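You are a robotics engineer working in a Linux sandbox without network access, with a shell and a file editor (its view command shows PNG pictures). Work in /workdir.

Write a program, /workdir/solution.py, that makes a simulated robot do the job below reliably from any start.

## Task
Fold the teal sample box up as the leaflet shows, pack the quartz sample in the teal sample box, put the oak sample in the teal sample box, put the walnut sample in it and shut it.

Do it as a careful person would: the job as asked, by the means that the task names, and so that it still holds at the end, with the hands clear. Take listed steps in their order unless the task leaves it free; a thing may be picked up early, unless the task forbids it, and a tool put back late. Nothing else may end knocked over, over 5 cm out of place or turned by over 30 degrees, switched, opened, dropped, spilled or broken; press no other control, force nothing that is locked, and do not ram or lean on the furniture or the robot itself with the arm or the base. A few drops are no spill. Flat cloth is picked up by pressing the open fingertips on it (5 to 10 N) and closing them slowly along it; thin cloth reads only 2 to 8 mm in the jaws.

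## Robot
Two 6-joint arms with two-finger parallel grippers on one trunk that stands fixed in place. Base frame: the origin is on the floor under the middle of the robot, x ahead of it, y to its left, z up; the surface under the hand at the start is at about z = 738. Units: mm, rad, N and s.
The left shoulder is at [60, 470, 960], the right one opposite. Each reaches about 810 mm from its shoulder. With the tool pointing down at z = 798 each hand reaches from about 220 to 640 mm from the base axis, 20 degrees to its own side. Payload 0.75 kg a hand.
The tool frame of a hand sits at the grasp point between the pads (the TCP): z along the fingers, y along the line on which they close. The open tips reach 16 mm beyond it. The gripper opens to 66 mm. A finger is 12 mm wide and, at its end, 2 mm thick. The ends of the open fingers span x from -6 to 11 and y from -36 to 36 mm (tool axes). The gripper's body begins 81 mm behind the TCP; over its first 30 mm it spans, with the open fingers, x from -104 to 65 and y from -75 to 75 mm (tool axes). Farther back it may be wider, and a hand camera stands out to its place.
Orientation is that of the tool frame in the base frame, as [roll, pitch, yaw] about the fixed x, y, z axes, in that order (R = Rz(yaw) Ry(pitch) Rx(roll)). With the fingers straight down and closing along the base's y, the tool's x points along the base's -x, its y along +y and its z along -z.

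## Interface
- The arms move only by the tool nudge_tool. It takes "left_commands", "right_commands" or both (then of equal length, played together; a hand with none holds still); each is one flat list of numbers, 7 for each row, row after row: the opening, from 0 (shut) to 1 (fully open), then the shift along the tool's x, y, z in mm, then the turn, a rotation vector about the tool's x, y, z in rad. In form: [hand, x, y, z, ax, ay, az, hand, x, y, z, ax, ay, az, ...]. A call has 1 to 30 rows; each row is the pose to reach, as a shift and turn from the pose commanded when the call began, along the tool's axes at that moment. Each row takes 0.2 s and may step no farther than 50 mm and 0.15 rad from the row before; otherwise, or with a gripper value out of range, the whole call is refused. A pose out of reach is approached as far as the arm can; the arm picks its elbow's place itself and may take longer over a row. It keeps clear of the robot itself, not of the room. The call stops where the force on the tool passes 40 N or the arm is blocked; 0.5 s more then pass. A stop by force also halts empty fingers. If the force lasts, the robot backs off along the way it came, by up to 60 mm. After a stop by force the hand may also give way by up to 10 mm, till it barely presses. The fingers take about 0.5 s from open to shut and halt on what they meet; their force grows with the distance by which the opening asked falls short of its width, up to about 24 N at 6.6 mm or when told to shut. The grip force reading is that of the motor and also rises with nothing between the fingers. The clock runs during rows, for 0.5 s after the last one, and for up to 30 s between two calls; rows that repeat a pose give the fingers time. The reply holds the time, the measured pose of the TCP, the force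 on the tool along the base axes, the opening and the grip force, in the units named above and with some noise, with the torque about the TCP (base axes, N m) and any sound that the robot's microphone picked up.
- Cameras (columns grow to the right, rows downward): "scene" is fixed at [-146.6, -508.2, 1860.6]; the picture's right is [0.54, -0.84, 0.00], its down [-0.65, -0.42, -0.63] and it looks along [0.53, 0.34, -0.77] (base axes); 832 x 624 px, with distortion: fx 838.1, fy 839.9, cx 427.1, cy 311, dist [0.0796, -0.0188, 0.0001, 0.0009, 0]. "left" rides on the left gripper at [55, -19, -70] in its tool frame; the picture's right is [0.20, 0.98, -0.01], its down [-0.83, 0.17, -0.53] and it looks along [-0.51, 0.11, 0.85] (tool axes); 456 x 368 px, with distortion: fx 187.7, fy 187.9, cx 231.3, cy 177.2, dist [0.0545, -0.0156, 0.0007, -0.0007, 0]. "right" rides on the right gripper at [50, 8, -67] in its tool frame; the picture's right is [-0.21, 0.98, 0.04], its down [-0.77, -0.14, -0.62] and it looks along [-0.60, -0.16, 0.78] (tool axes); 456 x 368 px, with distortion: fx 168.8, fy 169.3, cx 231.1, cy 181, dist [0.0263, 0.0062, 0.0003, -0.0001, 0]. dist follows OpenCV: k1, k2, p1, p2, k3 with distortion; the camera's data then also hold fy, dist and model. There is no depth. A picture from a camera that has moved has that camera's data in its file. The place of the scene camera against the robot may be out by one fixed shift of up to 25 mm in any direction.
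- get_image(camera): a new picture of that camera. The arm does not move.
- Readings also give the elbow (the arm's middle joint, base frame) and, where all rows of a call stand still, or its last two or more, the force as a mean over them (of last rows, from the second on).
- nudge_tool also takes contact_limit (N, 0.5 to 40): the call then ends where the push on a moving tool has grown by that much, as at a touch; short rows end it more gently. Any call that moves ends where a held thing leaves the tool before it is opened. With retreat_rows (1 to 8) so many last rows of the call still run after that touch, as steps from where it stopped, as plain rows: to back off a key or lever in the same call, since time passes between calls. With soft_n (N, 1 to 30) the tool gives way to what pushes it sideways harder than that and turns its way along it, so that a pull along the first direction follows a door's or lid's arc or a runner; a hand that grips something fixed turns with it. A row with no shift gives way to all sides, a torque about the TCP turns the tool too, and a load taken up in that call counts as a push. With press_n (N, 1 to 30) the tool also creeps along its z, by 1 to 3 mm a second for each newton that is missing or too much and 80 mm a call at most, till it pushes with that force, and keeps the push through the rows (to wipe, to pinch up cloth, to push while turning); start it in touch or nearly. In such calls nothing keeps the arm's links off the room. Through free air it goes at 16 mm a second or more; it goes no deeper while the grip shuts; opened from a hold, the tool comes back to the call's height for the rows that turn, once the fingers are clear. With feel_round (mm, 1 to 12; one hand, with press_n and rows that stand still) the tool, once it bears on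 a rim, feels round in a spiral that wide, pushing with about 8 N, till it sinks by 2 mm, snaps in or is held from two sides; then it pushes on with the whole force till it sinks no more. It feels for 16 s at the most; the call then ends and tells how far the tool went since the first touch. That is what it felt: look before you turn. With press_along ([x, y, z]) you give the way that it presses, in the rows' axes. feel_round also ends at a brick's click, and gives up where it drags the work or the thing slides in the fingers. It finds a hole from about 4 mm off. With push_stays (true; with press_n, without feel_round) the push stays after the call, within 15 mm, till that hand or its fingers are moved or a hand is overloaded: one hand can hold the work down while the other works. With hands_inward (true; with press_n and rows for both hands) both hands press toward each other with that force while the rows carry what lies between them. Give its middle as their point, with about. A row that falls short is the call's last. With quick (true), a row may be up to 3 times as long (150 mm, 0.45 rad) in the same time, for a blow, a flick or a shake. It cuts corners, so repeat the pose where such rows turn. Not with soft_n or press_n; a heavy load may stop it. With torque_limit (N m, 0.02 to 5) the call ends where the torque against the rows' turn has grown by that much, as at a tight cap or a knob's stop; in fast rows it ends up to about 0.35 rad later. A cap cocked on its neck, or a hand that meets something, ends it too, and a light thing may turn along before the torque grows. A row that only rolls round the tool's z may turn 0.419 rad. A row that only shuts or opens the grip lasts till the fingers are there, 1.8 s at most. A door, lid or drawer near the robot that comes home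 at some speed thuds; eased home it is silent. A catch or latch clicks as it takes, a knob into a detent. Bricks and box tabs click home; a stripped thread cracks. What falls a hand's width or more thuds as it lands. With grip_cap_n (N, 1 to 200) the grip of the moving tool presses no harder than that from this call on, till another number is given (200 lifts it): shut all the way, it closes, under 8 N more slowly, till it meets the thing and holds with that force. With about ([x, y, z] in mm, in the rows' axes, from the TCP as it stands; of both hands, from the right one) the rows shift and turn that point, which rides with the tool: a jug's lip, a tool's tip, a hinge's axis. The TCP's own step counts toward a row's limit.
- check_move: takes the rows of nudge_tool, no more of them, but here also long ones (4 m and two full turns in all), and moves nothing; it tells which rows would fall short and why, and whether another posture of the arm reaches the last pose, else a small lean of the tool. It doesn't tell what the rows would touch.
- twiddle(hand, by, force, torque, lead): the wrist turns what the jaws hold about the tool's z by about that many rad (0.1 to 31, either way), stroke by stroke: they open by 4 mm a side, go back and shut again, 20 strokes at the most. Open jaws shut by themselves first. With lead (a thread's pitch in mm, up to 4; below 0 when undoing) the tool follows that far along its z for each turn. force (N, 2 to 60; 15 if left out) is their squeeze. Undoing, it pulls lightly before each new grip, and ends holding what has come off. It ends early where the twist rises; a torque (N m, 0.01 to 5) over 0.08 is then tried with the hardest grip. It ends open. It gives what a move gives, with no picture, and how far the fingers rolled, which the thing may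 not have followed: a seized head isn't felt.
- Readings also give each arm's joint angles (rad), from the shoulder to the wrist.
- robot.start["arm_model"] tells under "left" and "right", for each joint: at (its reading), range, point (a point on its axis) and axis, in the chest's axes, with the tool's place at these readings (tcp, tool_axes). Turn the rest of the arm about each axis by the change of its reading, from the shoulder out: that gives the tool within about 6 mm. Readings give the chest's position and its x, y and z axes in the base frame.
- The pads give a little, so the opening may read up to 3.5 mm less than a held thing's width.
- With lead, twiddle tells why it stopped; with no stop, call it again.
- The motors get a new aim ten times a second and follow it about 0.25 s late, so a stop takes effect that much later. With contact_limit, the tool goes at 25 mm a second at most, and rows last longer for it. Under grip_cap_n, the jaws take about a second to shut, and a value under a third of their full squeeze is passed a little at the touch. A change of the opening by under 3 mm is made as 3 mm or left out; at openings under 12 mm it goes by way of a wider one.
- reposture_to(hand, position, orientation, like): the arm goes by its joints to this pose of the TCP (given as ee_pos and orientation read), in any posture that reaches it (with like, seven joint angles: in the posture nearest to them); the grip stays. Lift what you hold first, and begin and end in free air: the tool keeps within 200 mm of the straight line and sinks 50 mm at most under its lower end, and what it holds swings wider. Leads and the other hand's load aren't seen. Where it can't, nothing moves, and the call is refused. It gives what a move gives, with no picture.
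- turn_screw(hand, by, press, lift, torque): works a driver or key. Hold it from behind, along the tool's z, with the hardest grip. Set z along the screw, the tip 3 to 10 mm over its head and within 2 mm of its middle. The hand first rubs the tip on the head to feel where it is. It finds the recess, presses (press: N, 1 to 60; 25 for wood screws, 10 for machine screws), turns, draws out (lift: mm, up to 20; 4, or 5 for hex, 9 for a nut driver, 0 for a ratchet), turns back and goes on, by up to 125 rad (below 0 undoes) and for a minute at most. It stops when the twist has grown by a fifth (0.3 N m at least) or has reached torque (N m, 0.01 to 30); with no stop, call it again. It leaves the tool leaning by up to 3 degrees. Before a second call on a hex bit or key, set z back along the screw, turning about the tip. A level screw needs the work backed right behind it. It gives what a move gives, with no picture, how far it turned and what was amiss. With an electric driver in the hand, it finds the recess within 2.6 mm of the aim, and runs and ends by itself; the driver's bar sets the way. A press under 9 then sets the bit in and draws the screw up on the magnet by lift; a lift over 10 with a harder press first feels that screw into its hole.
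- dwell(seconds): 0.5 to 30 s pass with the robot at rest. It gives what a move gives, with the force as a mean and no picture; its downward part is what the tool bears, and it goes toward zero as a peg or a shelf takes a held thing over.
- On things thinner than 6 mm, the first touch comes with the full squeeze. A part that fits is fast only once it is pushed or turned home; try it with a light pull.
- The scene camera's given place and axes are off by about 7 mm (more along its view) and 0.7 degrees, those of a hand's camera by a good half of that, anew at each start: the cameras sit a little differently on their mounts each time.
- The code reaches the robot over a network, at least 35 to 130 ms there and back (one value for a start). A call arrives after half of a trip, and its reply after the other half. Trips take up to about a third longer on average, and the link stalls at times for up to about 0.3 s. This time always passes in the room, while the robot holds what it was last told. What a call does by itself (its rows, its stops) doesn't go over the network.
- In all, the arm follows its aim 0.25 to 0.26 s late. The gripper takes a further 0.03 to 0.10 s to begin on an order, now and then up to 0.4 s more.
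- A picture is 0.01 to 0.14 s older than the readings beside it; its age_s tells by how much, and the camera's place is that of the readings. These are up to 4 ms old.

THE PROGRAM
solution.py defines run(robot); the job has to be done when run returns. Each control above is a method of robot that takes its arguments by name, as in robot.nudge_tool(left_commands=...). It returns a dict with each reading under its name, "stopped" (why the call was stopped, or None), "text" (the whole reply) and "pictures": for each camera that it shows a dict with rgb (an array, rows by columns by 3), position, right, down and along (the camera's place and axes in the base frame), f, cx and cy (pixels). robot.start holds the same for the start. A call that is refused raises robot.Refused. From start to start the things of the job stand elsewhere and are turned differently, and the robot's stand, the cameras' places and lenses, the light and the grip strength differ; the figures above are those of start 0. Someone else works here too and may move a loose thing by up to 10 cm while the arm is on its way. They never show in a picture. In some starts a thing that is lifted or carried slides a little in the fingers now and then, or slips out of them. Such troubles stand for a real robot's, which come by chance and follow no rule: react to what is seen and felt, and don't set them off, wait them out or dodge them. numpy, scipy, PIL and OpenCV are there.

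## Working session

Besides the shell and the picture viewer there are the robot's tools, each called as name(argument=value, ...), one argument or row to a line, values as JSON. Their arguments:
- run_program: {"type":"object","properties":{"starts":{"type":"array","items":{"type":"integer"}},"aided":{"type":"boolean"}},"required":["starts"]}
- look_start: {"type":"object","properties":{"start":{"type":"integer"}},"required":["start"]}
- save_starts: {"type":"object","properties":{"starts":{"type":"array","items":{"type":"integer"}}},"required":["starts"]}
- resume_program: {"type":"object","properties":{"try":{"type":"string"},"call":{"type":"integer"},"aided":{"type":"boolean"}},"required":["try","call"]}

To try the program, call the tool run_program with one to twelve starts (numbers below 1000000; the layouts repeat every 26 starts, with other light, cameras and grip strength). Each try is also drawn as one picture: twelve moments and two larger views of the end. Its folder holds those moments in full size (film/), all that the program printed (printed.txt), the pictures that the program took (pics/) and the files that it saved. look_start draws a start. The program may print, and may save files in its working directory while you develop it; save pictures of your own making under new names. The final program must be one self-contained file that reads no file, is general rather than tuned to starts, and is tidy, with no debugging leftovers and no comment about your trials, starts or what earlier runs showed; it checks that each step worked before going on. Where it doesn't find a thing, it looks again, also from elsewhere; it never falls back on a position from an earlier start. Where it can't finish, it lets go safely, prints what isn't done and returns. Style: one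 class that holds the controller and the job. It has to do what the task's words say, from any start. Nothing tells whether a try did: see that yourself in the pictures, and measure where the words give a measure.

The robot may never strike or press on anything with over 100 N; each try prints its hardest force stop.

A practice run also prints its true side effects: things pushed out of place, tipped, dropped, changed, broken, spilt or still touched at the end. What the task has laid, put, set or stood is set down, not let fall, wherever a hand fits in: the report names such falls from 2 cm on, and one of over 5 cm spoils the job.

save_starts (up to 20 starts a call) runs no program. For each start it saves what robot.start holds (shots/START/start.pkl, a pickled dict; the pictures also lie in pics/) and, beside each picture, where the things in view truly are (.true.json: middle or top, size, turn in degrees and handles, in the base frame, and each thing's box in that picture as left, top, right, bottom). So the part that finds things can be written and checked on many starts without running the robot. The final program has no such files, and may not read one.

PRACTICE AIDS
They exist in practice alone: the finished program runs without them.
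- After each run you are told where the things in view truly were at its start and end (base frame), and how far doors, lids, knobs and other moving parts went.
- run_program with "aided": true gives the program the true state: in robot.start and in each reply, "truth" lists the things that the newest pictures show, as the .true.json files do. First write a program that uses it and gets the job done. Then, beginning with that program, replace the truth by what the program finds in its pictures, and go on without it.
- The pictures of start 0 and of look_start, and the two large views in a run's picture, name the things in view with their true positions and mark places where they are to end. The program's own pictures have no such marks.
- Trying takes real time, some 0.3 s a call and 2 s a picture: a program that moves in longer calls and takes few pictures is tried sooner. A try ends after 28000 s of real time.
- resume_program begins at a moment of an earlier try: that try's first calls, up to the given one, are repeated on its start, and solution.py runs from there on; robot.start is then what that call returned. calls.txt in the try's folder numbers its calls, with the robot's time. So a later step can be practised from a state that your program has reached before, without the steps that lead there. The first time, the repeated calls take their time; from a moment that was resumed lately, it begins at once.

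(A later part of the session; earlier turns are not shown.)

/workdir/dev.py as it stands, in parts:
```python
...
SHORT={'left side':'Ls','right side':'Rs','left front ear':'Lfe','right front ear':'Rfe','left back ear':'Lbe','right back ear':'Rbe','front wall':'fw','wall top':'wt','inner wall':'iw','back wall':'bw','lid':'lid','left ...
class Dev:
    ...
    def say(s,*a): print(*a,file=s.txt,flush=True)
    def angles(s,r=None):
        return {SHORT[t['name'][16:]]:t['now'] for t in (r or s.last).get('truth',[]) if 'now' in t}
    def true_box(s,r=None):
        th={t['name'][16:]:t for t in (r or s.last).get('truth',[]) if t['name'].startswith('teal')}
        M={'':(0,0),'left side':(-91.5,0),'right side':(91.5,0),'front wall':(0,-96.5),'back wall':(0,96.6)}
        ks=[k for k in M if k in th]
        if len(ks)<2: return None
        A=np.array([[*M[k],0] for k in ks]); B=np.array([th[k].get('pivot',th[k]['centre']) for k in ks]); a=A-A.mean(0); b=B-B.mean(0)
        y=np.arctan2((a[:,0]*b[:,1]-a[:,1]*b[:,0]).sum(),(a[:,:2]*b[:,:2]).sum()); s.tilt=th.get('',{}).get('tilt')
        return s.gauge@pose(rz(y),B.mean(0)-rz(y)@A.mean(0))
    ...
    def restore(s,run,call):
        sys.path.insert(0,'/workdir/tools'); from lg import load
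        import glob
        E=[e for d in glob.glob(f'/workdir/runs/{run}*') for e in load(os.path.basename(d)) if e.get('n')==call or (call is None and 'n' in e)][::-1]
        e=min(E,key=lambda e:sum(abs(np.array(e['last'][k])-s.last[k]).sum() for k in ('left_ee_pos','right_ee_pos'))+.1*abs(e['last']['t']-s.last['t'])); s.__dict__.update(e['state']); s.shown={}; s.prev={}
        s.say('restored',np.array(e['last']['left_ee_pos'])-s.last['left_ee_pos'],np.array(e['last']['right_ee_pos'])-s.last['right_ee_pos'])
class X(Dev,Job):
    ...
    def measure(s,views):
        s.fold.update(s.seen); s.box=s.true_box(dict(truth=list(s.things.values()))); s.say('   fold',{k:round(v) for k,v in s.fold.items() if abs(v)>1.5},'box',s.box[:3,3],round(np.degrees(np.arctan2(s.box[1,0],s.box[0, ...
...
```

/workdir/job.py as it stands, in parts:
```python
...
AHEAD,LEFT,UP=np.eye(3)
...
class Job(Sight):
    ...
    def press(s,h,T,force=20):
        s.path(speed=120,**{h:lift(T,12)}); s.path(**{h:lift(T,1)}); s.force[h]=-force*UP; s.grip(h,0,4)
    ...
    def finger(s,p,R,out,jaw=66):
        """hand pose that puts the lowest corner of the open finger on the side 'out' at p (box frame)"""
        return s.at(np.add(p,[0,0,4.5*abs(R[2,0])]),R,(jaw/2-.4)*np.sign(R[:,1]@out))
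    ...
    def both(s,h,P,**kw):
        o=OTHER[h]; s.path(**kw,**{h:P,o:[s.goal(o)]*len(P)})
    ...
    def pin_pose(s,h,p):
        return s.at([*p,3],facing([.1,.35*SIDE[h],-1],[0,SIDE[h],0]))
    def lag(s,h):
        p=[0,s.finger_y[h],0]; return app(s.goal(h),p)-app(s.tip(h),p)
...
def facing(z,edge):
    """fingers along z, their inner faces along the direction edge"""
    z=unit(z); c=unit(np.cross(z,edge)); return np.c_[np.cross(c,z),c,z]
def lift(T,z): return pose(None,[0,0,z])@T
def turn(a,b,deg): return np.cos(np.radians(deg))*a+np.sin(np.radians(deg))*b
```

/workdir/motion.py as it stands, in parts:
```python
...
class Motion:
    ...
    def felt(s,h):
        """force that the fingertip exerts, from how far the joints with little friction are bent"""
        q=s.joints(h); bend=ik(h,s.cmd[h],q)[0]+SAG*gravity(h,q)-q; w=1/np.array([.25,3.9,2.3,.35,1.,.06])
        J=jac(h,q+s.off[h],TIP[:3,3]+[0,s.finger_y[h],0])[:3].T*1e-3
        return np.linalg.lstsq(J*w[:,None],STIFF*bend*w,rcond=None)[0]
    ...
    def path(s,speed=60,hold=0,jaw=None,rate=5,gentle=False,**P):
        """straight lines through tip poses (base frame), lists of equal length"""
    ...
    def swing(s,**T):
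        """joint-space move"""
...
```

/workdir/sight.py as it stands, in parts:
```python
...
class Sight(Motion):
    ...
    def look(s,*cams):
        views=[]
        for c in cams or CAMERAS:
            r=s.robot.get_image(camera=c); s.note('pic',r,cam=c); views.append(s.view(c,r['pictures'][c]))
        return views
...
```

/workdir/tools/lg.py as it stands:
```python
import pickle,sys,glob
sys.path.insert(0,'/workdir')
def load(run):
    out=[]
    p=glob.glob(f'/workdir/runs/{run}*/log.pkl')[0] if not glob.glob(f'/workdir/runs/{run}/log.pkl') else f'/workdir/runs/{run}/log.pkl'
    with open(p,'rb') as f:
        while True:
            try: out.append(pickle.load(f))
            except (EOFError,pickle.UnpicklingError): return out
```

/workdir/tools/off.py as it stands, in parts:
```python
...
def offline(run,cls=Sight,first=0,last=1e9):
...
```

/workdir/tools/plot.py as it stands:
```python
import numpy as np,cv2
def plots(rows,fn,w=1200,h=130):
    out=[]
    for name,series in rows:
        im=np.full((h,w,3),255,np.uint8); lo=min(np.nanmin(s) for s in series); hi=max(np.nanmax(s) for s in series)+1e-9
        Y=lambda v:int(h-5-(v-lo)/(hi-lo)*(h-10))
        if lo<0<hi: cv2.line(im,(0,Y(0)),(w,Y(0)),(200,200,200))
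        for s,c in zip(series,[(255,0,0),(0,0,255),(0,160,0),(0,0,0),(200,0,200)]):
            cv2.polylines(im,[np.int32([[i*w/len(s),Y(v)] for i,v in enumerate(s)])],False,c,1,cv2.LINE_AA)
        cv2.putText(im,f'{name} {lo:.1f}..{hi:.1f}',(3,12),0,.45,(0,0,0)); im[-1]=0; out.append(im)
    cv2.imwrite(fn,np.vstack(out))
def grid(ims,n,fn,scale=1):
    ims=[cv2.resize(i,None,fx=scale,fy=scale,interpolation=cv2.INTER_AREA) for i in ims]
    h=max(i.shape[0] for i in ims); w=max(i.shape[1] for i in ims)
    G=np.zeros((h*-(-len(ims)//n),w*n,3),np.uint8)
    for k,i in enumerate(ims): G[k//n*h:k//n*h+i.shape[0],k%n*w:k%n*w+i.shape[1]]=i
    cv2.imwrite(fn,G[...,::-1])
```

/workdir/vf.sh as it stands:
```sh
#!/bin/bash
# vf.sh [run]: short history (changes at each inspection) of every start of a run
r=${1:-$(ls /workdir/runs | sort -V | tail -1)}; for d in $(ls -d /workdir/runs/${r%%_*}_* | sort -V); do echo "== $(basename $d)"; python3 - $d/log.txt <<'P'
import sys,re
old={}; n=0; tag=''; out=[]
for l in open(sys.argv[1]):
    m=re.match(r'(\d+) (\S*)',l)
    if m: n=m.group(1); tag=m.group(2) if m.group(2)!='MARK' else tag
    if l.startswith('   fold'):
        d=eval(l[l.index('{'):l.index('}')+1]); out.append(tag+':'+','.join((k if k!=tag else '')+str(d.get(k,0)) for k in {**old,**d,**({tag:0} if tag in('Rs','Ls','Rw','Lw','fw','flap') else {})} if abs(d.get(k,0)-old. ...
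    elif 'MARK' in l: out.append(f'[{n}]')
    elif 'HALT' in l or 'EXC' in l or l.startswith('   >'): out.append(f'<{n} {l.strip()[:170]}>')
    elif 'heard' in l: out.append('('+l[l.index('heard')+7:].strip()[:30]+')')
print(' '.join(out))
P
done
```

run_program(
  starts=[0,1,3,11],
  aided=true,
)

```text
start 0: the program ran to its end; ended at 640 s after 390 calls; force stops 0; side effects: none; picture: runs/065_start0/film.png
truly, at the start (base frame, mm): teal sample box middle [460.0, -36.0, 739.0], turned 7.0 degrees; quartz sample middle [502.0, -336.0, 748.0], turned 19.0 degrees; teal sample box inside top [460.0, -34.0, 741.0], turned 7.0 degrees; oak sample middle [687.0, -310.0, 748.0], turned -41.0 degrees; walnut sample middle [656.0, -417.0, 748.0], turned -167.0 degrees; teal sample box left back ear middle [330.0, 72.0, 739.0], turned to 0.0 degrees (shut 90.0, open 0.0); teal sample box back wall middle [446.0, 86.0, 739.0], turned to -0.0 degrees (shut 90.0, open 0.0); teal sample box left side middle [343.0, -49.0, 739.0], turned to 0.0 degrees (shut 90.0, open 0.0); teal sample box left lid wing middle [326.0, 193.0, 739.0], turned to 0.0 degrees (shut 90.0, open 0.0); teal sample box lid middle [433.0, 202.0, 739.0], turned to 0.0 degrees (shut 90.0, open 0.0); teal sample box right back ear middle [562.0, 99.0, 739.0], turned to 0.0 degrees (shut 90.0, open 0.0); teal sample box inner wall middle [480.0, -214.0, 739.0], turned to 0.0 degrees (shut 90.0, open 0.0); teal sample box left front ear middle [357.0, -171.0, 739.0], turned to -0.0 degrees (shut 90.0, open 0.0); teal sample box wall top middle [477.0, -186.0, 739.0], turned to -0.0 degrees (shut 90.0, open 0.0); teal sample box right side middle [576.0, -22.0, 739.0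], turned to 0.0 degrees (shut 90.0, open 0.0); teal sample box front wall middle [474.0, -157.0, 739.0], turned to -0.0 degrees (shut 90.0, open 0.0)
truly, at the end (base frame, mm): teal sample box middle [451.0, 24.0, 739.0], turned 2.0 degrees; quartz sample middle [502.0, -336.0, 748.0], turned 19.0 degrees; teal sample box inside top [451.0, 26.0, 741.0], turned 2.0 degrees; oak sample middle [687.0, -310.0, 748.0], turned -41.0 degrees; walnut sample middle [656.0, -417.0, 748.0], turned -167.0 degrees; teal sample box inner wall middle [455.0, -89.0, 806.0], turned to 17.6 degrees (shut 90.0, open 0.0); teal sample box wall top middle [455.0, -104.0, 782.0], turned to 55.7 degrees (shut 90.0, open 0.0); teal sample box front wall middle [455.0, -89.0, 759.0], turned to 50.7 degrees (shut 90.0, open 0.0); teal sample box left front ear middle [392.0, -72.0, 765.0], turned to 88.0 degrees (shut 90.0, open 0.0); teal sample box right front ear middle [516.0, -67.0, 765.0], turned to 89.1 degrees (shut 90.0, open 0.0); teal sample box back wall middle [447.0, 146.0, 739.0], turned to -0.0 degrees (shut 90.0, open 0.0); teal sample box left back ear middle [337.0, 135.0, 765.0], turned to -40.7 degrees (shut 90.0, open 0.0); teal sample box right back ear middle [553.0, 145.0, 765.0], turned to -32.3 degrees (shut 90.0, open 0.0); teal sample box lid middle [443.0, 263.0, 739.0], turned to 0.0 degrees (shut 90.0, open 0.0); teal sample box left side middle [360.0, 21.0, 765.0], turned to 90.2 degrees (shut 90.0, open 0.0); teal sample box left lid wing middle [335.0, 263.0, 739.0], turned to 0.1 degrees (shut 90.0, open 0.0)
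truly, parts that move: teal sample box left back ear turns from 90 (shut) to 0 (open) degrees: 0 at the start, -78.7 to 0 on the way, -40.7 at the end; teal sample box back wall turns from 90 (shut) to 0 (open) degrees: -0 at the start, -0 to -0 on the way, -0 at the end; teal sample box left side turns from 90 (shut) to 0 (open) degrees: 0 at the start, 0 to 161.1 on the way, 90.2 at the end; teal sample box left lid wing turns from 90 (shut) to 0 (open) degrees: 0 at the start, 0 to 0.1 on the way, 0.1 at the end; teal sample box lid turns from 90 (shut) to 0 (open) degrees: 0 at the start, 0 to 0 on the way, 0 at the end; teal sample box right back ear turns from 90 (shut) to 0 (open) degrees: 0 at the start, -65.9 to 0 on the way, -32.3 at the end; teal sample box inner wall turns from 90 (shut) to 0 (open) degrees: 0 at the start, -0.5 to 34.4 on the way, 17.6 at the end; teal sample box left front ear turns from 90 (shut) to 0 (open) degrees: -0 at the start, -78.7 to 165.4 on the way, 88 at the end

start 1: the program ran to its end; ended at 616 s after 382 calls; force stops 0; side effects: none; picture: runs/065_start1/film.png
truly, at the start (base frame, mm): teal sample box middle [433.0, 4.0, 744.0], turned 10.0 degrees; quartz sample middle [353.0, -285.0, 752.0], turned 177.0 degrees; teal sample box inside top [433.0, 6.0, 745.0], turned 10.0 degrees; oak sample middle [490.0, -388.0, 752.0], turned 115.0 degrees; walnut sample middle [369.0, -420.0, 752.0], turned -111.0 degrees; teal sample box left side middle [317.0, -16.0, 744.0], turned to 0.0 degrees (shut 90.0, open 0.0); teal sample box left back ear middle [296.0, 104.0, 744.0], turned to 0.0 degrees (shut 90.0, open 0.0); teal sample box back wall middle [412.0, 125.0, 744.0], turned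 to -0.0 degrees (shut 90.0, open 0.0); teal sample box left front ear middle [339.0, -137.0, 744.0], turned to -0.0 degrees (shut 90.0, open 0.0); teal sample box front wall middle [454.0, -116.0, 744.0], turned to -0.0 degrees (shut 90.0, open 0.0); teal sample box right side middle [548.0, 25.0, 744.0], turned to 0.0 degrees (shut 90.0, open 0.0); teal sample box wall top middle [459.0, -145.0, 744.0], turned to -0.0 degrees (shut 90.0, open 0.0); teal sample box right back ear middle [527.0, 144.0, 744.0], turned to 0.0 degrees (shut 90.0, open 0.0); teal sample box left lid wing middle [285.0, 225.0, 744.0], turned to 0.0 degrees (shut 90.0, open 0.0); teal sample box lid middle [391.0, 240.0, 744.0], turned to 0.0 degrees (shut 90.0, open 0.0); teal sample box inner wall middle [464.0, -173.0, 744.0], turned to 0.0 degrees (shut 90.0, open 0.0)
truly, at the end (base frame, mm): teal sample box middle [448.0, -4.0, 744.0], turned 2.0 degrees; quartz sample middle [353.0, -285.0, 752.0], turned 177.0 degrees; teal sample box inside top [448.0, -3.0, 745.0], turned 2.0 degrees; oak sample middle [490.0, -388.0, 752.0], turned 115.0 degrees; walnut sample middle [369.0, -420.0, 752.0], turned -111.0 degrees; teal sample box inner wall middle [451.0, -116.0, 809.0], turned to 22.0 degrees (shut 90.0, open 0.0); teal sample box wall top middle [451.0, -132.0, 787.0], turned to 56.3 degrees (shut 90.0, open 0.0); teal sample box left front ear middle [388.0, -101.0, 769.0], turned to 87.5 degrees (shut 90.0, open 0.0); teal sample box front wall middle [451.0, -117.0, 764.0], turned to 50.5 degrees (shut 90.0, open 0.0); teal sample box right front ear middle [513.0, -96.0, 769.0], turned to 89.3 degrees (shut 90.0, open 0.0); teal sample box back wall middle [444.0, 118.0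, 744.0], turned to -0.0 degrees (shut 90.0, open 0.0); teal sample box left back ear middle [334.0, 107.0, 769.0], turned to -40.6 degrees (shut 90.0, open 0.0); teal sample box lid middle [441.0, 235.0, 744.0], turned to 0.0 degrees (shut 90.0, open 0.0); teal sample box left side middle [356.0, -7.0, 770.0], turned to 90.1 degrees (shut 90.0, open 0.0); teal sample box right back ear middle [552.0, 116.0, 769.0], turned to -33.5 degrees (shut 90.0, open 0.0); teal sample box left lid wing middle [334.0, 235.0, 744.0], turned to 0.1 degrees (shut 90.0, open 0.0)
truly, parts that move: teal sample box left side turns from 90 (shut) to 0 (open) degrees: 0 at the start, 0 to 161 on the way, 90.1 at the end; teal sample box left back ear turns from 90 (shut) to 0 (open) degrees: 0 at the start, -78.4 to 0 on the way, -40.6 at the end; teal sample box back wall turns from 90 (shut) to 0 (open) degrees: -0 at the start, -0 to 0.3 on the way, -0 at the end; teal sample box left front ear turns from 90 (shut) to 0 (open) degrees: -0 at the start, -78.5 to 162 on the way, 87.5 at the end; teal sample box front wall turns from 90 (shut) to 0 (open) degrees: -0 at the start, -0 to 90.5 on the way, 50.5 at the end; teal sample box right side turns from 90 (shut) to 0 (open) degrees: 0 at the start, 0 to 157.7 on the way, 90.1 at the end; teal sample box wall top turns from 90 (shut) to 0 (open) degrees: -0 at the start, -1.5 to 97.7 on the way, 56.3 at the end; teal sample box right back ear turns from 90 (shut) to 0 (open) degrees: 0 at the start, -67.9 to 0 on the way, -33.5 at the end

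start 3: the program ran to its end; ended at 896 s after 527 calls; force stops 0; side effects: none; picture: runs/065_start3/film.png
truly, at the start (base frame, mm): teal sample box middle [519.0, -188.0, 743.0], turned -6.0 degrees; quartz sample middle [475.0, -613.0, 751.0], turned -165.0 degrees; teal sample box inside top [520.0, -186.0, 744.0], turned -6.0 degrees; oak sample middle [483.0, -448.0, 751.0], turned -161.0 degrees; walnut sample middle [234.0, -670.0, 751.0], turned 19.0 degrees; teal sample box left back ear middle [415.0, -55.0, 743.0], turned to 0.0 degrees (shut 90.0, open 0.0); teal sample box left side middle [403.0, -176.0, 743.0], turned to 0.0 degrees (shut 90.0, open 0.0); teal sample box left lid wing middle [437.0, 64.0, 743.0], turned to 0.0 degrees (shut 90.0, open 0.0); teal sample box back wall middle [532.0, -66.0, 743.0], turned to -0.0 degrees (shut 90.0, open 0.0); teal sample box left front ear middle [391.0, -298.0, 743.0], turned to -0.0 degrees (shut 90.0, open 0.0); teal sample box lid middle [543.0, 50.0, 743.0], turned to 0.0 degrees (shut 90.0, open 0.0); teal sample box inner wall middle [502.0, -367.0, 743.0], turned to 0.0 degrees (shut 90.0, open 0.0); teal sample box wall top middle [505.0, -338.0, 743.0], turned to -0.0 degrees (shut 90.0, open 0.0); teal sample box front wall middle [507.0, -310.0, 743.0], turned to -0.0 degrees (shut 90.0, open 0.0); teal sample box lid flap middle [554.0, 162.0, 743.0], turned to 0.0 degrees (shut 90.0, open 0.0); teal sample box right back ear middle [648.0, -78.0, 743.0], turned to 0.0 degrees (shut 90.0, open 0.0)
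truly, at the end (base frame, mm): teal sample box middle [492.0, 11.0, 743.0], turned 11.0 degrees; quartz sample middle [475.0, -613.0, 751.0], turned -165.0 degrees; teal sample box inside top [492.0, 12.0, 744.0], turned 11.0 degrees; oak sample middle [483.0, -448.0, 751.0], turned -161.0 degrees; walnut sample middle [234.0, -670.0, 751.0], turned 19.0 degrees; teal sample box left front ear middle [410.0, -130.0, 763.0], turned to 0.0 degrees (shut 90.0, open 0.0); teal sample box left back ear middle [364.0, 110.0, 763.0], turned to 0.0 degrees (shut 90.0, open 0.0); teal sample box back wall middle [469.0, 131.0, 743.0], turned to 0.0 degrees (shut 90.0, open 0.0); teal sample box lid middle [447.0, 246.0, 743.0], turned to 0.0 degrees (shut 90.0, open 0.0); teal sample box left side middle [387.0, -10.0, 763.0], turned to 51.7 degrees (shut 90.0, open 0.0); teal sample box front wall middle [516.0, -109.0, 743.0], turned to -0.0 degrees (shut 90.0, open 0.0); teal sample box wall top middle [521.0, -138.0, 743.0], turned to 0.0 degrees (shut 90.0, open 0.0); teal sample box left lid wing middle [341.0, 229.0, 743.0], turned to 0.1 degrees (shut 90.0, open 0.0); teal sample box inner wall middle [527.0, -166.0, 743.0], turned to -0.0 degrees (shut 90.0, open 0.0); teal sample box right back ear middle [575.0, 146.0, 768.0], turned to -31.3 degrees (shut 90.0, open 0.0); teal sample box right lid wing middle [551.0, 269.0, 743.0], turned to 0.1 degrees (shut 90.0, open 0.0)
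truly, parts that move: teal sample box left back ear turns from 90 (shut) to 0 (open) degrees: 0 at the start, 0 to 0.1 on the way, 0 at the end; teal sample box left side turns from 90 (shut) to 0 (open) degrees: 0 at the start, 0 to 101 on the way, 51.7 at the end; teal sample box left lid wing turns from 90 (shut) to 0 (open) degrees: 0 at the start, 0 to 0.1 on the way, 0.1 at the end; teal sample box back wall turns from 90 (shut) to 0 (open) degrees: -0 at the start, -0.1 to 0.1 on the way, 0 at the end; teal sample box left front ear turns from 90 (shut) to 0 (open) degrees: -0 at the start, -0 to 0.1 on the way, 0 at the end; teal sample box lid turns from 90 (shut) to 0 (open) degrees: 0 at the start, -0.2 to 0.1 on the way, 0 at the end; teal sample box inner wall turns from 90 (shut) to 0 (open) degrees: 0 at the start, 0 to 0 on the way, -0 at the end; teal sample box wall top turns from 90 (shut) to 0 (open) degrees: -0 at the start, -0 to 0.1 on the way, 0 at the end

start 11: the program ran to its end; ended at 881 s after 513 calls; force stops 0; side effects: none; picture: runs/065_start11/film.png
truly, at the start (base frame, mm): teal sample box middle [417.0, -75.0, 739.0], turned 7.0 degrees; quartz sample middle [493.0, -327.0, 748.0], turned 35.0 degrees; teal sample box inside top [417.0, -74.0, 741.0], turned 7.0 degrees; oak sample middle [401.0, -486.0, 748.0], turned -1.0 degrees; walnut sample middle [338.0, -379.0, 748.0], turned 46.0 degrees; teal sample box left side middle [301.0, -90.0, 739.0], turned to 0.0 degrees (shut 90.0, open 0.0); teal sample box left back ear middle [286.0, 31.0, 739.0], turned to 0.0 degrees (shut 90.0, open 0.0); teal sample box back wall middle [402.0, 46.0, 739.0], turned to -0.0 degrees (shut 90.0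, open 0.0); teal sample box left front ear middle [316.0, -211.0, 739.0], turned to -0.0 degrees (shut 90.0, open 0.0); teal sample box left lid wing middle [281.0, 152.0, 739.0], turned to 0.0 degrees (shut 90.0, open 0.0); teal sample box lid middle [388.0, 162.0, 739.0], turned to 0.0 degrees (shut 90.0, open 0.0); teal sample box front wall middle [432.0, -197.0, 739.0], turned to -0.0 degrees (shut 90.0, open 0.0); teal sample box wall top middle [436.0, -225.0, 739.0], turned to -0.0 degrees (shut 90.0, open 0.0); teal sample box right side middle [533.0, -61.0, 739.0], turned to 0.0 degrees (shut 90.0, open 0.0); teal sample box right back ear middle [518.0, 60.0, 739.0], turned to 0.0 degrees (shut 90.0, open 0.0); teal sample box inner wall middle [439.0, -254.0, 739.0], turned to 0.0 degrees (shut 90.0, open 0.0)
truly, at the end (base frame, mm): teal sample box middle [450.0, 4.0, 740.0], turned 4.0 degrees; quartz sample middle [493.0, -327.0, 748.0], turned 35.0 degrees; teal sample box inside top [450.0, 6.0, 741.0], turned 4.0 degrees; oak sample middle [401.0, -486.0, 748.0], turned -1.0 degrees; walnut sample middle [338.0, -379.0, 748.0], turned 46.0 degrees; teal sample box front wall middle [458.0, -118.0, 740.0], turned to 0.0 degrees (shut 90.0, open 0.0); teal sample box wall top middle [460.0, -146.0, 740.0], turned to 0.1 degrees (shut 90.0, open 0.0); teal sample box back wall middle [443.0, 126.0, 739.0], turned to -0.0 degrees (shut 90.0, open 0.0); teal sample box inner wall middle [462.0, -175.0, 740.0], turned to -0.0 degrees (shut 90.0, open 0.0); teal sample box lid middle [435.0, 243.0, 739.0], turned to 0.0 degrees (shut 90.0, open 0.0); teal sample box right front ear middle [564.0, -107.0, 765.0], turned to -30.1 degrees (shut 90.0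, open 0.0); teal sample box left front ear middle [341.0, -125.0, 740.0], turned to 0.0 degrees (shut 90.0, open 0.0); teal sample box right back ear middle [550.0, 128.0, 765.0], turned to -32.5 degrees (shut 90.0, open 0.0); teal sample box left back ear middle [326.0, 119.0, 740.0], turned to 0.1 degrees (shut 90.0, open 0.0); teal sample box left lid wing middle [328.0, 240.0, 740.0], turned to 0.1 degrees (shut 90.0, open 0.0); teal sample box right side middle [542.0, 10.0, 765.0], turned to 88.8 degrees (shut 90.0, open 0.0)
truly, parts that move: teal sample box left side turns from 90 (shut) to 0 (open) degrees: 0 at the start, 0 to 7.8 on the way, 0 at the end; teal sample box left back ear turns from 90 (shut) to 0 (open) degrees: 0 at the start, 0 to 0.1 on the way, 0.1 at the end; teal sample box back wall turns from 90 (shut) to 0 (open) degrees: -0 at the start, -0 to -0 on the way, -0 at the end; teal sample box left front ear turns from 90 (shut) to 0 (open) degrees: -0 at the start, -0 to -0 on the way, 0 at the end; teal sample box left lid wing turns from 90 (shut) to 0 (open) degrees: 0 at the start, 0 to 0.1 on the way, 0.1 at the end; teal sample box lid turns from 90 (shut) to 0 (open) degrees: 0 at the start, 0 to 0 on the way, 0 at the end; teal sample box front wall turns from 90 (shut) to 0 (open) degrees: -0 at the start, -0 to 0.1 on the way, 0 at the end; teal sample box wall top turns from 90 (shut) to 0 (open) degrees: -0 at the start, -0 to 0.1 on the way, 0.1 at the end
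```

```bash
cd /workdir && ./vf.sh
```

```text
== 065_start0
[56] Rs:3 Rs:82,Rfe-15,Rbe-15 Rs:90,Rfe-30,Rbe-32 bring: Ls:80,Lfe-5,Lbe-5 Ls:92,Lfe-41,Lbe-41 [197] Rfe:84 Rfe:90 Lfe:77 Lfe:88 [249] fw:0 fw:0 fw:0 fw:0 fw:12 bring: fw:46,wt12 [369] <383 HALT stopped in row 2 (right hand): the held thing left the tool; the commanded pose is now the measured one> roll:fw51,wt56,iw18 [389] <9999 9999 EXC Halt('front') [('run', 7), ('fold_box', 162)]>
== 065_start1
[80] Rs:82,Rfe-19,Rbe-19 Rs:90,Rfe-31,Rbe-34 bring: Ls:0 Ls:5 bring: Ls:84,Lfe-21,Lbe-21 Ls:93,Lfe-41,Lbe-41 [253] bring: Rfe:83 Rfe:90 Lfe:Ls90,79 Lfe:87 [317] fw:4 fw:45,wt11 [360] <375 HALT stopped in row 3 (right hand): the held thing left the tool; the commanded pose is now the measured one> roll:fw50,wt56,iw22 [381] <9999 9999 EXC Halt('front') [('run', 7), ('fold_box', 162)]>
== 065_start3
[80] Rs:0 Rs:5 Rs:82,Rfe-16,Rbe-16 Rs:89,Rfe-29,Rbe-31 bring: Ls:0 Ls:0 Ls:0 Ls:0 bring: bring: bring: Ls:0 bring: Ls:0 bring: Ls:0 bring: bring: Ls:2 bring: bring: Ls:11 bring: bring: bring: <519 HALT right hand out of reach, approached as far as the arm can: row 2 (row 2: the arm would meet the other arm; short by 8.0 mm and 0.017 rad)> Ls:52 <9999 9999 EXC Halt('Ls does not fold') [('run', 7), ('fold_box', 158), ('crease', 156)]>
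== 065_start11
[44] Rs:8 Rs:82,Rfe-17,Rbe-17 Rs:90,Rfe-30,Rbe-33 bring: Ls:0 Ls:0 Ls:0 bring: bring: Ls:0 bring: bring: bring: Ls:0 bring: bring: Ls:0 bring: bring: Ls:0 bring: bring: bring: Ls:0 bring: Ls:0 bring: bring: bring: bring: <9999 9999 EXC Halt('box does not slide') [('run', 7), ('fold_box', 158), ('crease', 150), ('bring', 99)]>
```

```bash
cd /workdir && cat tools/off.py; cat > tools/pk.py <<'E'
from off import *
# pk.py run name: corner position / felt force / angle at the calls of each poke
run,name=sys.argv[1:3]; h=POKES[name][0]; L=load(run); s,_=offline(run,Job,first=1e9,last=0); M=[e for e in L[1:] if e['kind']=='move' and e['state']['tag']==name]; cnt=0
for i,e in enumerate(M):
    F=e['state']['pushing'][h]
    if i and np.linalg.norm(F)>4.5 and np.linalg.norm(M[i-1]['state']['pushing'][h])==0:
        out=str(e['n'])
        for f in M[i-1:i+4]:
            s.last=f['last']; s.__dict__.update(f['state']); T=inv(s.box)@s.tip(h); B=Dev.true_box(s); D=inv(s.box)@B if B is not None else np.eye(4)
            out+=' |%.1f %.0f %.1f F%.0f,%.0f,%.0f a%s b%.0f,%.1f'%(*app(T,[-4.5*np.sign(T[2,0]),s.finger_y[h],0]),*s.felt(h),''.join('%.0f'%t['now'] for t in s.last.get('truth',[]) if 'now' in t and SHORT[t['name'][16:]]==name),D[0,3],np.degrees(D[1,0]))
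        print(out); cnt+=1
        if cnt>=int((sys.argv+[3])[3]): break
E
cd tools; for k in 0 1 3 11; do for n in Rs Ls; do echo $k $n; python3 pk.py 065_start$k $n 2; done; done; echo fw; python3 pk.py 065_start0 fw 5
```

```text
from lg import *
from plot import *
from dev import *
class Fake:
    def __init__(s,start): s.start=start
def offline(run,cls=Sight,first=0,last=1e9):
    L=load(run); st=L[0]['r']
    if 'left' not in st.get('pictures',{}) or L[1]['n']>1: st=pickle.load(open(f"/workdir/shots/{glob.glob(f'/workdir/runs/{run}*')[0].split('start')[1]}/start.pkl",'rb'))
    s=cls(Fake(st)); V=[]
    for e in L[1:]:
        if e['n']>last: break
        s.last=e['last']; s.__dict__.update(e['state'])
        if e['kind']=='pic' and e['n']>=first: V.append(dict(s.view(e['cam'],e['r']['pictures'][e['cam']]),e=e))
    return s,V
0 Rs
63 |145.0 -67 1.3 F-2,0,-7 a-0 b0,0.0 |143.1 -66 1.4 F-14,-0,-6 a-0 b0,0.0 |142.9 -66 1.8 F-14,-2,5 a0 b0,0.0 |142.3 -66 6.6 F-19,-2,7 a6 b0,-0.1 |82.8 -28 14.1 F-1,-1,1 a3 b-0,-0.3
83 |145.4 -64 1.5 F-3,-1,-7 a3 b1,-0.3 |143.4 -64 1.5 F-14,-1,-9 a3 b1,-0.3 |142.6 -64 2.9 F-16,-4,5 a5 b0,-0.3 |141.7 -64 8.7 F-17,-1,4 a11 b0,-0.3 |124.3 -62 24.7 F-15,-1,-0 a46 b-0,-0.5
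0 Ls
150 |-139.7 -62 -4.1 F1,-0,-4 a-0 b0,0.0 |-138.6 -63 -3.8 F11,-0,-3 a-0 b0,0.0 |-138.5 -63 -3.8 F10,-2,1 a-0 b0,0.2 |-132.4 -68 1.4 F9,-6,15 a6 b4,1.8 |-123.3 -72 19.9 F7,-9,19 a28 b7,3.1
1 Rs
87 |145.8 -64 1.3 F-3,-1,-8 a0 b1,0.2 |143.4 -64 1.5 F-10,2,-8 a-0 b1,0.2 |143.0 -64 2.5 F-11,0,0 a1 b0,0.2 |142.7 -64 6.0 F-17,-1,3 a5 b-0,0.0 |135.8 -66 25.3 F-22,-5,0 a28 b-0,-0.4
1 Ls
154 |-145.9 -63 1.5 F10,13,-21 a0 b2,0.2 |-141.7 -62 1.5 F18,9,-18 a0 b2,0.2 |-138.7 -63 3.5 F10,-2,10 a2 b2,0.5 |-136.6 -64 8.3 F12,-5,11 a8 b3,0.8 |-91.1 -85 33.5 F-3,-4,12 a0 b6,3.1
174 |-145.8 -63 1.5 F5,4,-11 a0 b0,0.2 |-140.7 -62 1.5 F17,8,-17 a0 b0,0.2 |-140.8 -63 2.4 F11,-0,9 a1 b1,0.2 |-135.2 -66 7.8 F12,-2,10 a7 b4,1.7 |-92.3 -87 34.5 F-3,-3,11 a5 b6,2.9
3 Rs
87 |147.1 -65 0.8 F-1,1,-7 a0 b0,-0.1 |144.2 -65 1.0 F-12,1,-8 a0 b0,-0.1 |142.4 -65 1.1 F-14,-2,3 a0 b0,-0.1 |141.8 -65 7.5 F-16,0,3 a7 b0,-0.1 |79.1 -29 16.2 F-1,-1,3 a0 b-2,-1.1
106 |145.7 -66 1.2 F0,2,-8 a0 b-0,0.0 |143.6 -65 0.9 F-9,4,-11 a0 b-0,0.0 |142.8 -65 2.1 F-12,0,-1 a1 b-0,0.0 |142.6 -65 5.1 F-19,-1,3 a5 b-0,0.0 |79.4 -29 15.9 F-1,-0,2 a5 b-0,-0.3
3 Ls
192 |-144.7 -63 0.1 F6,7,-13 a0 b-0,0.1 |-141.2 -63 0.2 F14,4,-10 a0 b-0,0.1 |-140.9 -63 0.9 F10,-4,13 a1 b-0,0.1 |-140.4 -63 5.7 F15,-1,9 a6 b0,0.1 |-88.5 -87 30.9 F-1,-1,10 a0 b3,1.9
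212 |-146.3 -64 0.1 F9,12,-18 a0 b0,0.1 |-141.0 -63 0.1 F15,5,-12 a0 b0,0.1 |-140.7 -63 0.6 F9,-5,14 a1 b0,0.1 |-135.7 -66 6.4 F13,-2,10 a7 b4,1.6 |-90.8 -87 31.3 F-4,-6,15 a0 b5,2.6
11 Rs
51 |145.4 -65 0.5 F-4,-2,-4 a0 b0,-0.0 |142.2 -65 0.6 F-7,4,-9 a-0 b0,-0.0 |141.9 -65 0.6 F-13,-1,-0 a0 b0,-0.0 |141.3 -65 7.2 F-16,-0,3 a7 b0,-0.0 |84.2 -20 26.6 F1,-1,2 a8 b-1,-0.3
70 |146.2 -64 0.8 F-4,-1,-5 a8 b0,0.3 |141.5 -64 0.7 F-12,1,-10 a8 b0,0.3 |140.9 -64 0.8 F-12,-1,-1 a8 b0,0.3 |139.9 -64 4.2 F-16,-1,3 a12 b0,0.3 |125.3 -64 30.5 F-13,1,-1 a46 b-0,0.2
11 Ls
137 |-144.5 -62 -0.1 F6,6,-13 a0 b0,0.1 |-142.0 -61 -0.1 F13,-0,-7 a-0 b0,0.1 |-141.8 -61 0.9 F9,-7,15 a1 b0,0.1 |-132.8 -67 6.2 F10,-5,14 a7 b6,2.5 |-90.7 -85 31.2 F-2,-3,10 a0 b6,3.0
157 |-144.5 -62 -0.2 F4,2,-7 a0 b-0,0.0 |-141.8 -61 -0.1 F15,5,-12 a-0 b-0,0.0 |-141.2 -61 0.6 F6,-10,19 a1 b0,0.3 |-140.3 -62 6.7 F12,-5,11 a8 b1,0.5 |-92.4 -86 32.7 F-5,-7,14 a-0 b4,1.7
fw
256 |-1.5 -206 0.4 F2,3,-9 a0 b-0,-0.1 |-0.8 -204 0.5 F2,11,-9 a0 b-0,-0.1 |-1.0 -203 2.8 F-5,7,10 a1 b-0,-0.1 |-0.8 -202 15.2 F-7,5,9 a4 b-0,-0.1 |-17.4 -160 63.0 F-4,-3,13 a0 b-0,-0.1
274 |-0.7 -206 0.4 F2,4,-10 a0 b0,-0.1 |-0.3 -203 0.2 F2,11,-9 a0 b0,-0.1 |-0.3 -204 2.0 F-4,8,11 a1 b0,-0.1 |-0.2 -203 14.9 F-7,5,10 a4 b0,-0.1 |-16.6 -159 63.7 F-3,-2,10 a1 b0,-0.1
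292 |-1.7 -207 0.3 F5,6,-12 a1 b0,0.0 |-1.1 -204 0.3 F3,10,-10 a1 b0,0.0 |-1.3 -204 1.4 F-4,6,11 a1 b0,0.0 |-1.1 -203 13.2 F-5,5,7 a4 b0,0.0 |-14.4 -164 65.2 F-1,-1,8 a0 b0,0.0
310 |-0.9 -208 0.1 F1,4,-9 a0 b0,0.1 |-0.6 -203 0.4 F2,13,-8 a0 b0,0.1 |-0.6 -203 1.5 F-7,7,16 a1 b0,0.1 |-0.6 -202 15.1 F-7,6,11 a5 b0,0.1 |-17.3 -156 63.9 F-4,-2,8 a1 b0,0.1
328 |-1.2 -206 0.4 F5,6,-11 a1 b-0,0.0 |-0.7 -204 0.4 F1,10,-8 a1 b-0,0.0 |-0.7 -204 1.6 F-4,7,9 a1 b-0,0.0 |-0.5 -203 14.2 F-3,7,6 a5 b0,0.0 |-10.4 -167 64.0 F-4,0,9 a37 b0,0.0
```

```bash
cd /workdir && cut -c1-330 runs/046_start*/log.txt | head; grep -A12 "^137" runs/065_start11/log.txt | head -3;  sed -n '/^139/,/^158/p' runs/065_start11/log.txt | cut -c1-200
```

```text
restored [-0.2 -0.3  0.1] [0.  0.2 0. ]
   fold {} box [420.6  -0.1 740.6] 1.3
   fold {} box [421.   -0.6 740.6] 1.4
   fold {} box [421.   -0.6 740.6] 1.4
   fold {} box [421.   -0.4 740.6] 1.4
   fold {} box [420.8  -0.4 740.6] 1.2
108 lean 12 side 40 roll 0 push 10: | -4.1 -0.0 z0.1 5(-0.0) 5(0.2) X | -2.5 0.0 z0.2 4(-0.7) X | -3.8 0.1 z0.3 4(-0.8) 7(0.0) X | -3.9 -0.5 z0.5 1(-0.2) 5(-0.2) X
   fold {} box [420.8  -0.4 740.6] 1.2
   fold {} box [420.8  -0.4 740.6] 1.2
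   fold {} box [420.8  -0.4 740.6] 1.2
139 Ls L(52 -8 3.1|2 2 -1|w0 F-4 -4 -30) R(-106 -51 17.4|8 -4 0|w66 F10 -5 14) Ls=7 bx=6 byaw=3
140 Ls R(-64 -70 43.0|41 -23 2|w66 F-2 -3 10) Ls=0
   fold {'Rs': 89, 'Rfe': -30, 'Rbe': -33} box [443.8  -3.6 738.3] 2.8
150 Ls L(46 14 95.3|0 -1 -1|w0 F2 -3 -6) R(-107 -70 82.5|0 0 -1|w66 F-2 -3 1) bx=0 byaw=0
159 Ls L(52 -10 2.6|2 0 -1|w0 F-7 0 -28) R(-114 -46 17.7|0 2 0|w66 F12 -6 11) Ls=8
160 Ls R(-66 -71 44.8|39 -23 4|w66 F-5 -6 14) Ls=0 bx=4
   fold {'Rs': 89, 'Rfe': -30, 'Rbe': -32} box [447.3  -4.4 738.3] 4.6
170 Ls L(47 13 96.1|1 0 -1|w0 F6 -8 -13) R(-105 -69 83.2|0 1 0|w66 F-3 -4 8) bx=-0
179 Ls R(-114 -46 18.2|0 1 1|w66 F8 -7 14) Ls=8
180 Ls R(-73 -66 46.6|32 -19 5|w66 F-3 -4 11) Ls=0 bx=2 by=-2
   fold {'Rs': 89, 'Rfe': -30, 'Rbe': -32} box [450.4  -6.1 738.3] 5.7
190 bring L(-24 248 72.1|1 -2 1|w0 F1 -1 -6) R(-25 -55 71.7|0 0 0|w0 F-1 -1 -1) bx=0 by=0
194 bring L(-9 256 1.6|-9 -11 0|w0 F6 2 -14) R(-49 -35 2.0|0 1 1|w0 F0 1 -6) bx=3 by=4 byaw=-3
   fold {'Rs': 89, 'Rfe': -30, 'Rbe': -32} box [453.1  -1.5 738.3] 3.0
202 bring L(-24 249 70.2|1 -1 -1|w0 F0 -1 -4) R(-24 -55 71.8|1 0 0|w0 F-2 -1 -1) bx=0 by=0 byaw=-0
205 bring L(-26 250 1.8|-1 -4 0|w0 F0 2 -6) R(-35 -58 1.8|6 -7 0|w0 F-4 -1 -0) bx=-2
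206 bring L(-27 252 1.6|-2 -4 0|w0 F0 2 -6) R(-38 -56 2.0|9 -10 0|w0 F-4 0 0) bx=-4 by=2
   fold {'Rs': 89, 'Rfe': -30, 'Rbe': -32} box [449.6   0.6 738.3] 2.2
214 Ls L(47 9 95.1|1 -1 0|w0 F2 -2 -3) R(-105 -69 81.7|0 0 0|w66 F-3 -4 5) bx=0 by=-0
223 Ls L(53 -9 2.9|3 1 -1|w0 F-9 1 -26) R(-103 -55 16.8|11 -8 0|w66 F11 -5 14) Ls=6 bx=9 byaw=4
224 Ls L(53 -9 2.8|3 1 -1|w0 F3 -4 -34) R(-134 -47 21.1|0 0 2|w66 F-2 -3 5) Ls=0
   fold {'Rs': 89, 'Rfe': -30, 'Rbe': -32} box [457.4   0.8 738.3] 5.7
233 bring L(-24 248 71.0|1 -2 0|w0 F0 0 -4) R(-24 -56 71.8|1 -1 0|w0 F0 1 -4) bx=0 byaw=0
   fold {'Rs': 89, 'Rfe': -30, 'Rbe': -32} box [457.1   1.7 738.3] 4.2
248 bring R(-40 -59 1.9|6 -5 0|w0 F-4 -1 -1) bx=-3
   fold {'Rs': 89, 'Rfe': -30, 'Rbe': -32} box [454.6   0.8 738.3] 3.3
257 bring L(-25 249 71.1|0 -1 0|w0 F0 0 -2) R(-23 -55 71.6|2 0 0|w0 F0 1 -5) bx=-0
260 bring L(-26 249 1.7|-1 -2 0|w0 F1 1 -9) R(-35 -59 2.0|8 -6 0|w0 F-1 2 -8) bx=-2
   fold {'Rs': 89, 'Rfe': -30, 'Rbe': -32} box [450.8   1.6 738.3] 2.8
269 Ls L(46 12 95.1|0 -1 -2|w0 F3 -4 -8) R(-103 -69 83.0|0 1 0|w66 F-1 -1 2) bx=0
278 Ls L(52 -10 2.9|2 0 -1|w0 F-5 -2 -29) R(-114 -45 17.3|0 2 0|w66 F12 -5 10) Ls=7
279 Ls R(-68 -70 43.8|36 -22 3|w66 F-9 -11 20) Ls=0 bx=2
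   fold {'Rs': 89, 'Rfe': -30, 'Rbe': -32} box [453.4   0.8 738.3] 3.9
289 bring L(-24 249 72.5|1 -1 1|w0 F1 -1 -6) R(-24 -56 71.2|1 -1 0|w0 F-1 0 -2) bx=0
   fold {'Rs': 89, 'Rfe': -30, 'Rbe': -32} box [452.8  -0.4 738.3] 3.4
305 bring L(-26 250 1.6|-5 -5 0|w0 F4 1 -10) R(-38 -57 2.0|10 -10 1|w0 F-3 1 -2) bx=-2
   fold {'Rs': 89, 'Rfe': -30, 'Rbe': -32} box [451.1   0.5 738.3] 2.4
313 Ls L(47 8 95.1|0 -1 0|w0 F2 -3 -8) R(-106 -69 83.2|0 0 1|w66 F-3 -5 9) bx=0
322 Ls L(50 -10 2.7|0 0 -1|w0 F1 -7 -36) R(-114 -46 17.0|0 1 0|w66 F7 -7 15) Ls=7
323 Ls L(50 -11 2.7|0 -1 -1|w0 F-1 -5 -34) R(-73 -65 45.0|32 -18 4|w66 F-3 -4 12) Ls=0 bx=2
   fold {'Rs': 89, 'Rfe': -30, 'Rbe': -32} box [453.3  -0.5 738.3] 3.6
333 bring L(-25 249 72.0|0 -1 1|w0 F1 -1 -4) R(-24 -55 71.4|1 0 0|w0 F0 0 -3) bx=0
   fold {'Rs': 89, 'Rfe': -30, 'Rbe': -32} box [452.1  -0.8 738.3] 3.0
348 bring L(-25 249 1.6|-1 -3 0|w0 F0 2 -6) R(-33 -58 2.0|7 -6 0|w0 F-4 -1 -3) bx=-2
   fold {'Rs': 89, 'Rfe': -30, 'Rbe': -32} box [448.8  -0.4 738.3] 2.2
357 Ls L(45 9 96.0|-1 -1 1|w0 F4 -5 -10) R(-105 -70 82.2|0 0 0|w66 F-2 -2 3) bx=-0
366 Ls L(53 -9 3.1|3 1 -1|w0 F-3 -6 -35) R(-105 -53 18.4|9 -6 1|w66 F11 -4 12) Ls=8 bx=7 by=-2 byaw=3
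367 Ls R(-62 -75 42.6|42 -28 2|w66 F-6 -7 17) Ls=0
   fold {'Rs': 89, 'Rfe': -30, 'Rbe': -32} box [456.1  -2.1 738.3] 5.3
377 bring L(-24 249 72.0|1 -1 1|w0 F2 -2 -7) R(-24 -55 71.2|1 0 0|w0 F-1 0 -2) bx=0 by=0 byaw=-0
382 bring L(-19 253 1.6|-9 -11 0|w0 F3 4 -12) R(-48 -44 2.0|-4 5 0|w0 F1 -2 -4) bx=3 by=2
   fold {'Rs': 89, 'Rfe': -30, 'Rbe': -32} box [458.9  -0.2 737.6] 4.5
389 bring L(-24 249 72.0|1 -1 0|w0 F0 -1 -4) R(-24 -55 71.0|1 0 -1|w0 F-2 -1 -2) bx=0 by=0
392 bring L(-27 250 2.5|-3 -3 1|w0 F2 0 -9) R(-41 -59 2.5|7 -8 1|w0 F-4 0 -1) bx=-4
393 bring L(-25 252 2.4|-3 -3 1|w0 F3 0 -8) R(-47 -54 2.5|9 -9 1|w0 F-4 0 -1) by=2
   fold {'Rs': 89, 'Rfe': -30, 'Rbe': -32} box [453.1   1.5 738.3] 3.0
401 bring L(-25 248 72.2|0 -2 1|w0 F0 0 -4) R(-25 -55 72.3|0 0 1|w0 F-1 0 -1) bx=0 by=0
404 bring L(-27 250 1.6|-2 0 0|w0 F3 -2 -12) R(-34 -59 1.9|7 -5 0|w0 F-3 -1 -4) bx=-2
406 bring R(-41 -57 1.9|9 -9 0|w0 F2 6 -15) bx=-4
   fold {'Rs': 89, 'Rfe': -30, 'Rbe': -32} box [449.6   2.3 738.3] 2.2
413 Ls L(48 10 95.0|2 0 0|w0 F5 -6 -11) R(-106 -69 82.2|0 1 0|w66 F-2 -3 6) bx=-0
422 Ls L(51 -10 2.6|1 0 -1|w0 F-3 -4 -32) R(-114 -47 16.3|0 1 -1|w66 F10 -6 14) Ls=6
423 Ls R(-69 -68 43.8|36 -21 3|w66 F-7 -9 18) Ls=0 bx=3
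   fold {'Rs': 89, 'Rfe': -30, 'Rbe': -32} box [452.1   0.8 738.3] 3.6
433 bring L(-24 250 72.4|1 0 1|w0 F1 -2 -4) R(-24 -55 70.8|1 0 -1|w0 F-1 -1 -2) bx=0
437 bring L(-25 250 1.6|-6 -2 0|w0 F7 -2 -16) R(-37 -58 2.0|10 -10 0|w0 F-6 -1 1) bx=-2
   fold {'Rs': 89, 'Rfe': -30, 'Rbe': -32} box [451.8   0.1 738.3] 2.7
453 Ls R(-115 -45 11.1|-2 2 -1|w66 F7 -8 19) bx=0
454 Ls L(52 -8 2.8|2 2 -1|w0 F-4 -4 -31) R(-106 -53 15.7|8 -5 -2|w66 F6 -10 20) Ls=5 bx=6 byaw=3
455 Ls L(51 -8 2.6|1 2 -1|w0 F-3 -6 -34) R(-64 -75 44.1|41 -27 3|w66 F-2 -2 11) Ls=0
   fold {'Rs': 89, 'Rfe': -30, 'Rbe': -32} box [458.9  -1.2 738.3] 5.7
465 bring L(-25 249 73.0|0 -1 2|w0 F2 -2 -7) R(-24 -56 71.5|1 -1 0|w0 F-2 -1 0) bx=0 byaw=0
469 bring L(-22 250 1.7|-9 -9 0|w0 F7 1 -15) R(-49 -52 1.8|9 -10 0|w0 F-5 -1 1) bx=-2
470 bring L(-21 251 1.4|-11 -11 0|w0 F7 2 -15) R(-50 -50 1.7|9 -10 0|w0 F1 5 -13) by=2
   fold {'Rs': 89, 'Rfe': -30, 'Rbe': -32} box [456.9   1.3 738.3] 4.0
477 bring L(-24 249 72.3|1 -1 1|w0 F2 -2 -7) R(-24 -56 71.3|1 -1 0|w0 F-1 0 -2) bx=0 by=-0
480 bring L(-27 250 1.7|-3 -1 0|w0 F3 -1 -11) R(-40 -60 1.9|6 -7 0|w0 F-5 -2 2) bx=-3
482 bring L(-25 252 1.7|-3 -2 0|w0 F3 0 -10) R(-51 -48 1.9|-9 6 0|w0 F3 -1 -9) bx=-1
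   fold {'Rs': 89, 'Rfe': -30, 'Rbe': -32} box [455.9   1.6 738.3] 4.0
   fold {'Rs': 89, 'Rfe': -30, 'Rbe': -32} box [454.1   1.5 738.3] 3.6
   fold {'Rs': 89, 'Rfe': -30, 'Rbe': -32} box [451.6   1.1 738.3] 3.3
9999 EXC Halt('box does not slide') [('run', 7), ('fold_box', 158), ('crease', 150), ('bring', 99)]
```

```bash
cd /workdir; sed -n '/^11[0-9]/,/^139/p' runs/065_start11/log.txt | cut -c1-150; cat > solution.py <<'E'
import sys; sys.path.insert(0,'/workdir')
from dev import *
@guarded
def run(s):
    s.restore('065_start11',129); s.quiet=1
    h,o='right','left'; out=-AHEAD; c=np.array([-91.5,-40,0]); s.tag='Ls'
    s.jaw={h:66.,o:0.}; P=s.pin_pose(o,(50,-35)); was=0
    for z0,roll,push in (((.24,.25,-.94),.45,15),((.24,.25,-.94),.45,24),((.24,.25,-.94),.45,10),((.24,.25,-.94),.1,15),((.12,.25,-.94),.2,15),((.24,.6,-.75),.45,15),((.45,.4,-.8),.45,15)):
        R=facing(z0,-LEFT-roll*out); s.finger_y[h]=32.6*np.sign(R[:,1]@out); way=lambda a:turn(out,UP,a)
        at=lambda a,r,z=0:s.finger(c+(51+r)*way(a)+z*UP,R,out)
        if not was: s.swing(**{o:lift(P,80),h:at(0,7,70)}); s.press(o,P,26)
        was=1; rep=f'{z0} {roll} {push}:'
        try:
            s.path(speed=120,**{h:at(0,7,12)})
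            s.measure(s.look('scene')); s.path(speed=25,**{h:[at(0,6,1),at(0,4,-3),at(0,-1,-3)]})
            def push_(F): s.push(h,F); s.force[o][:2]*=2
            push_(-push*out); s.both(h,[at(0,-1,-3)],hold=2); z=-3-s.lag(h)[2]
            cor=lambda:app(inv(s.true_box())@s.tip(h),[4.5,s.finger_y[h],0])-c; z1=cor()[2]
            push_(-push*out+1.5*UP); s.both(h,[at(0,-1,z+1)],speed=max(z+4,1)/2.4,gentle=True,rate=.13)
            for a in range(2,18,2):
                push_(-push*way(a-3)+min(a*.5+1,5)*way(a+90)); s.both(h,[at(a,-1,z)],speed=10); b=s.angles().get('Ls',0); p=cor()-z1*UP; F=s.felt(h)
                rep+=' %.1f(r%.1f s%.1f y%.0f F%.0f,%.0f)'%(b,p@way(b),p@way(b+90),p[1],F[0],F[1])
                if p@way(b+90)>4 or b>12: break
        except Halt as e: rep+=str(e)
        s.push(h,0*UP); s.both(h,[at(16,15,z)])
        s.say(s.calls,rep)
E
```

```text
(no output)
```

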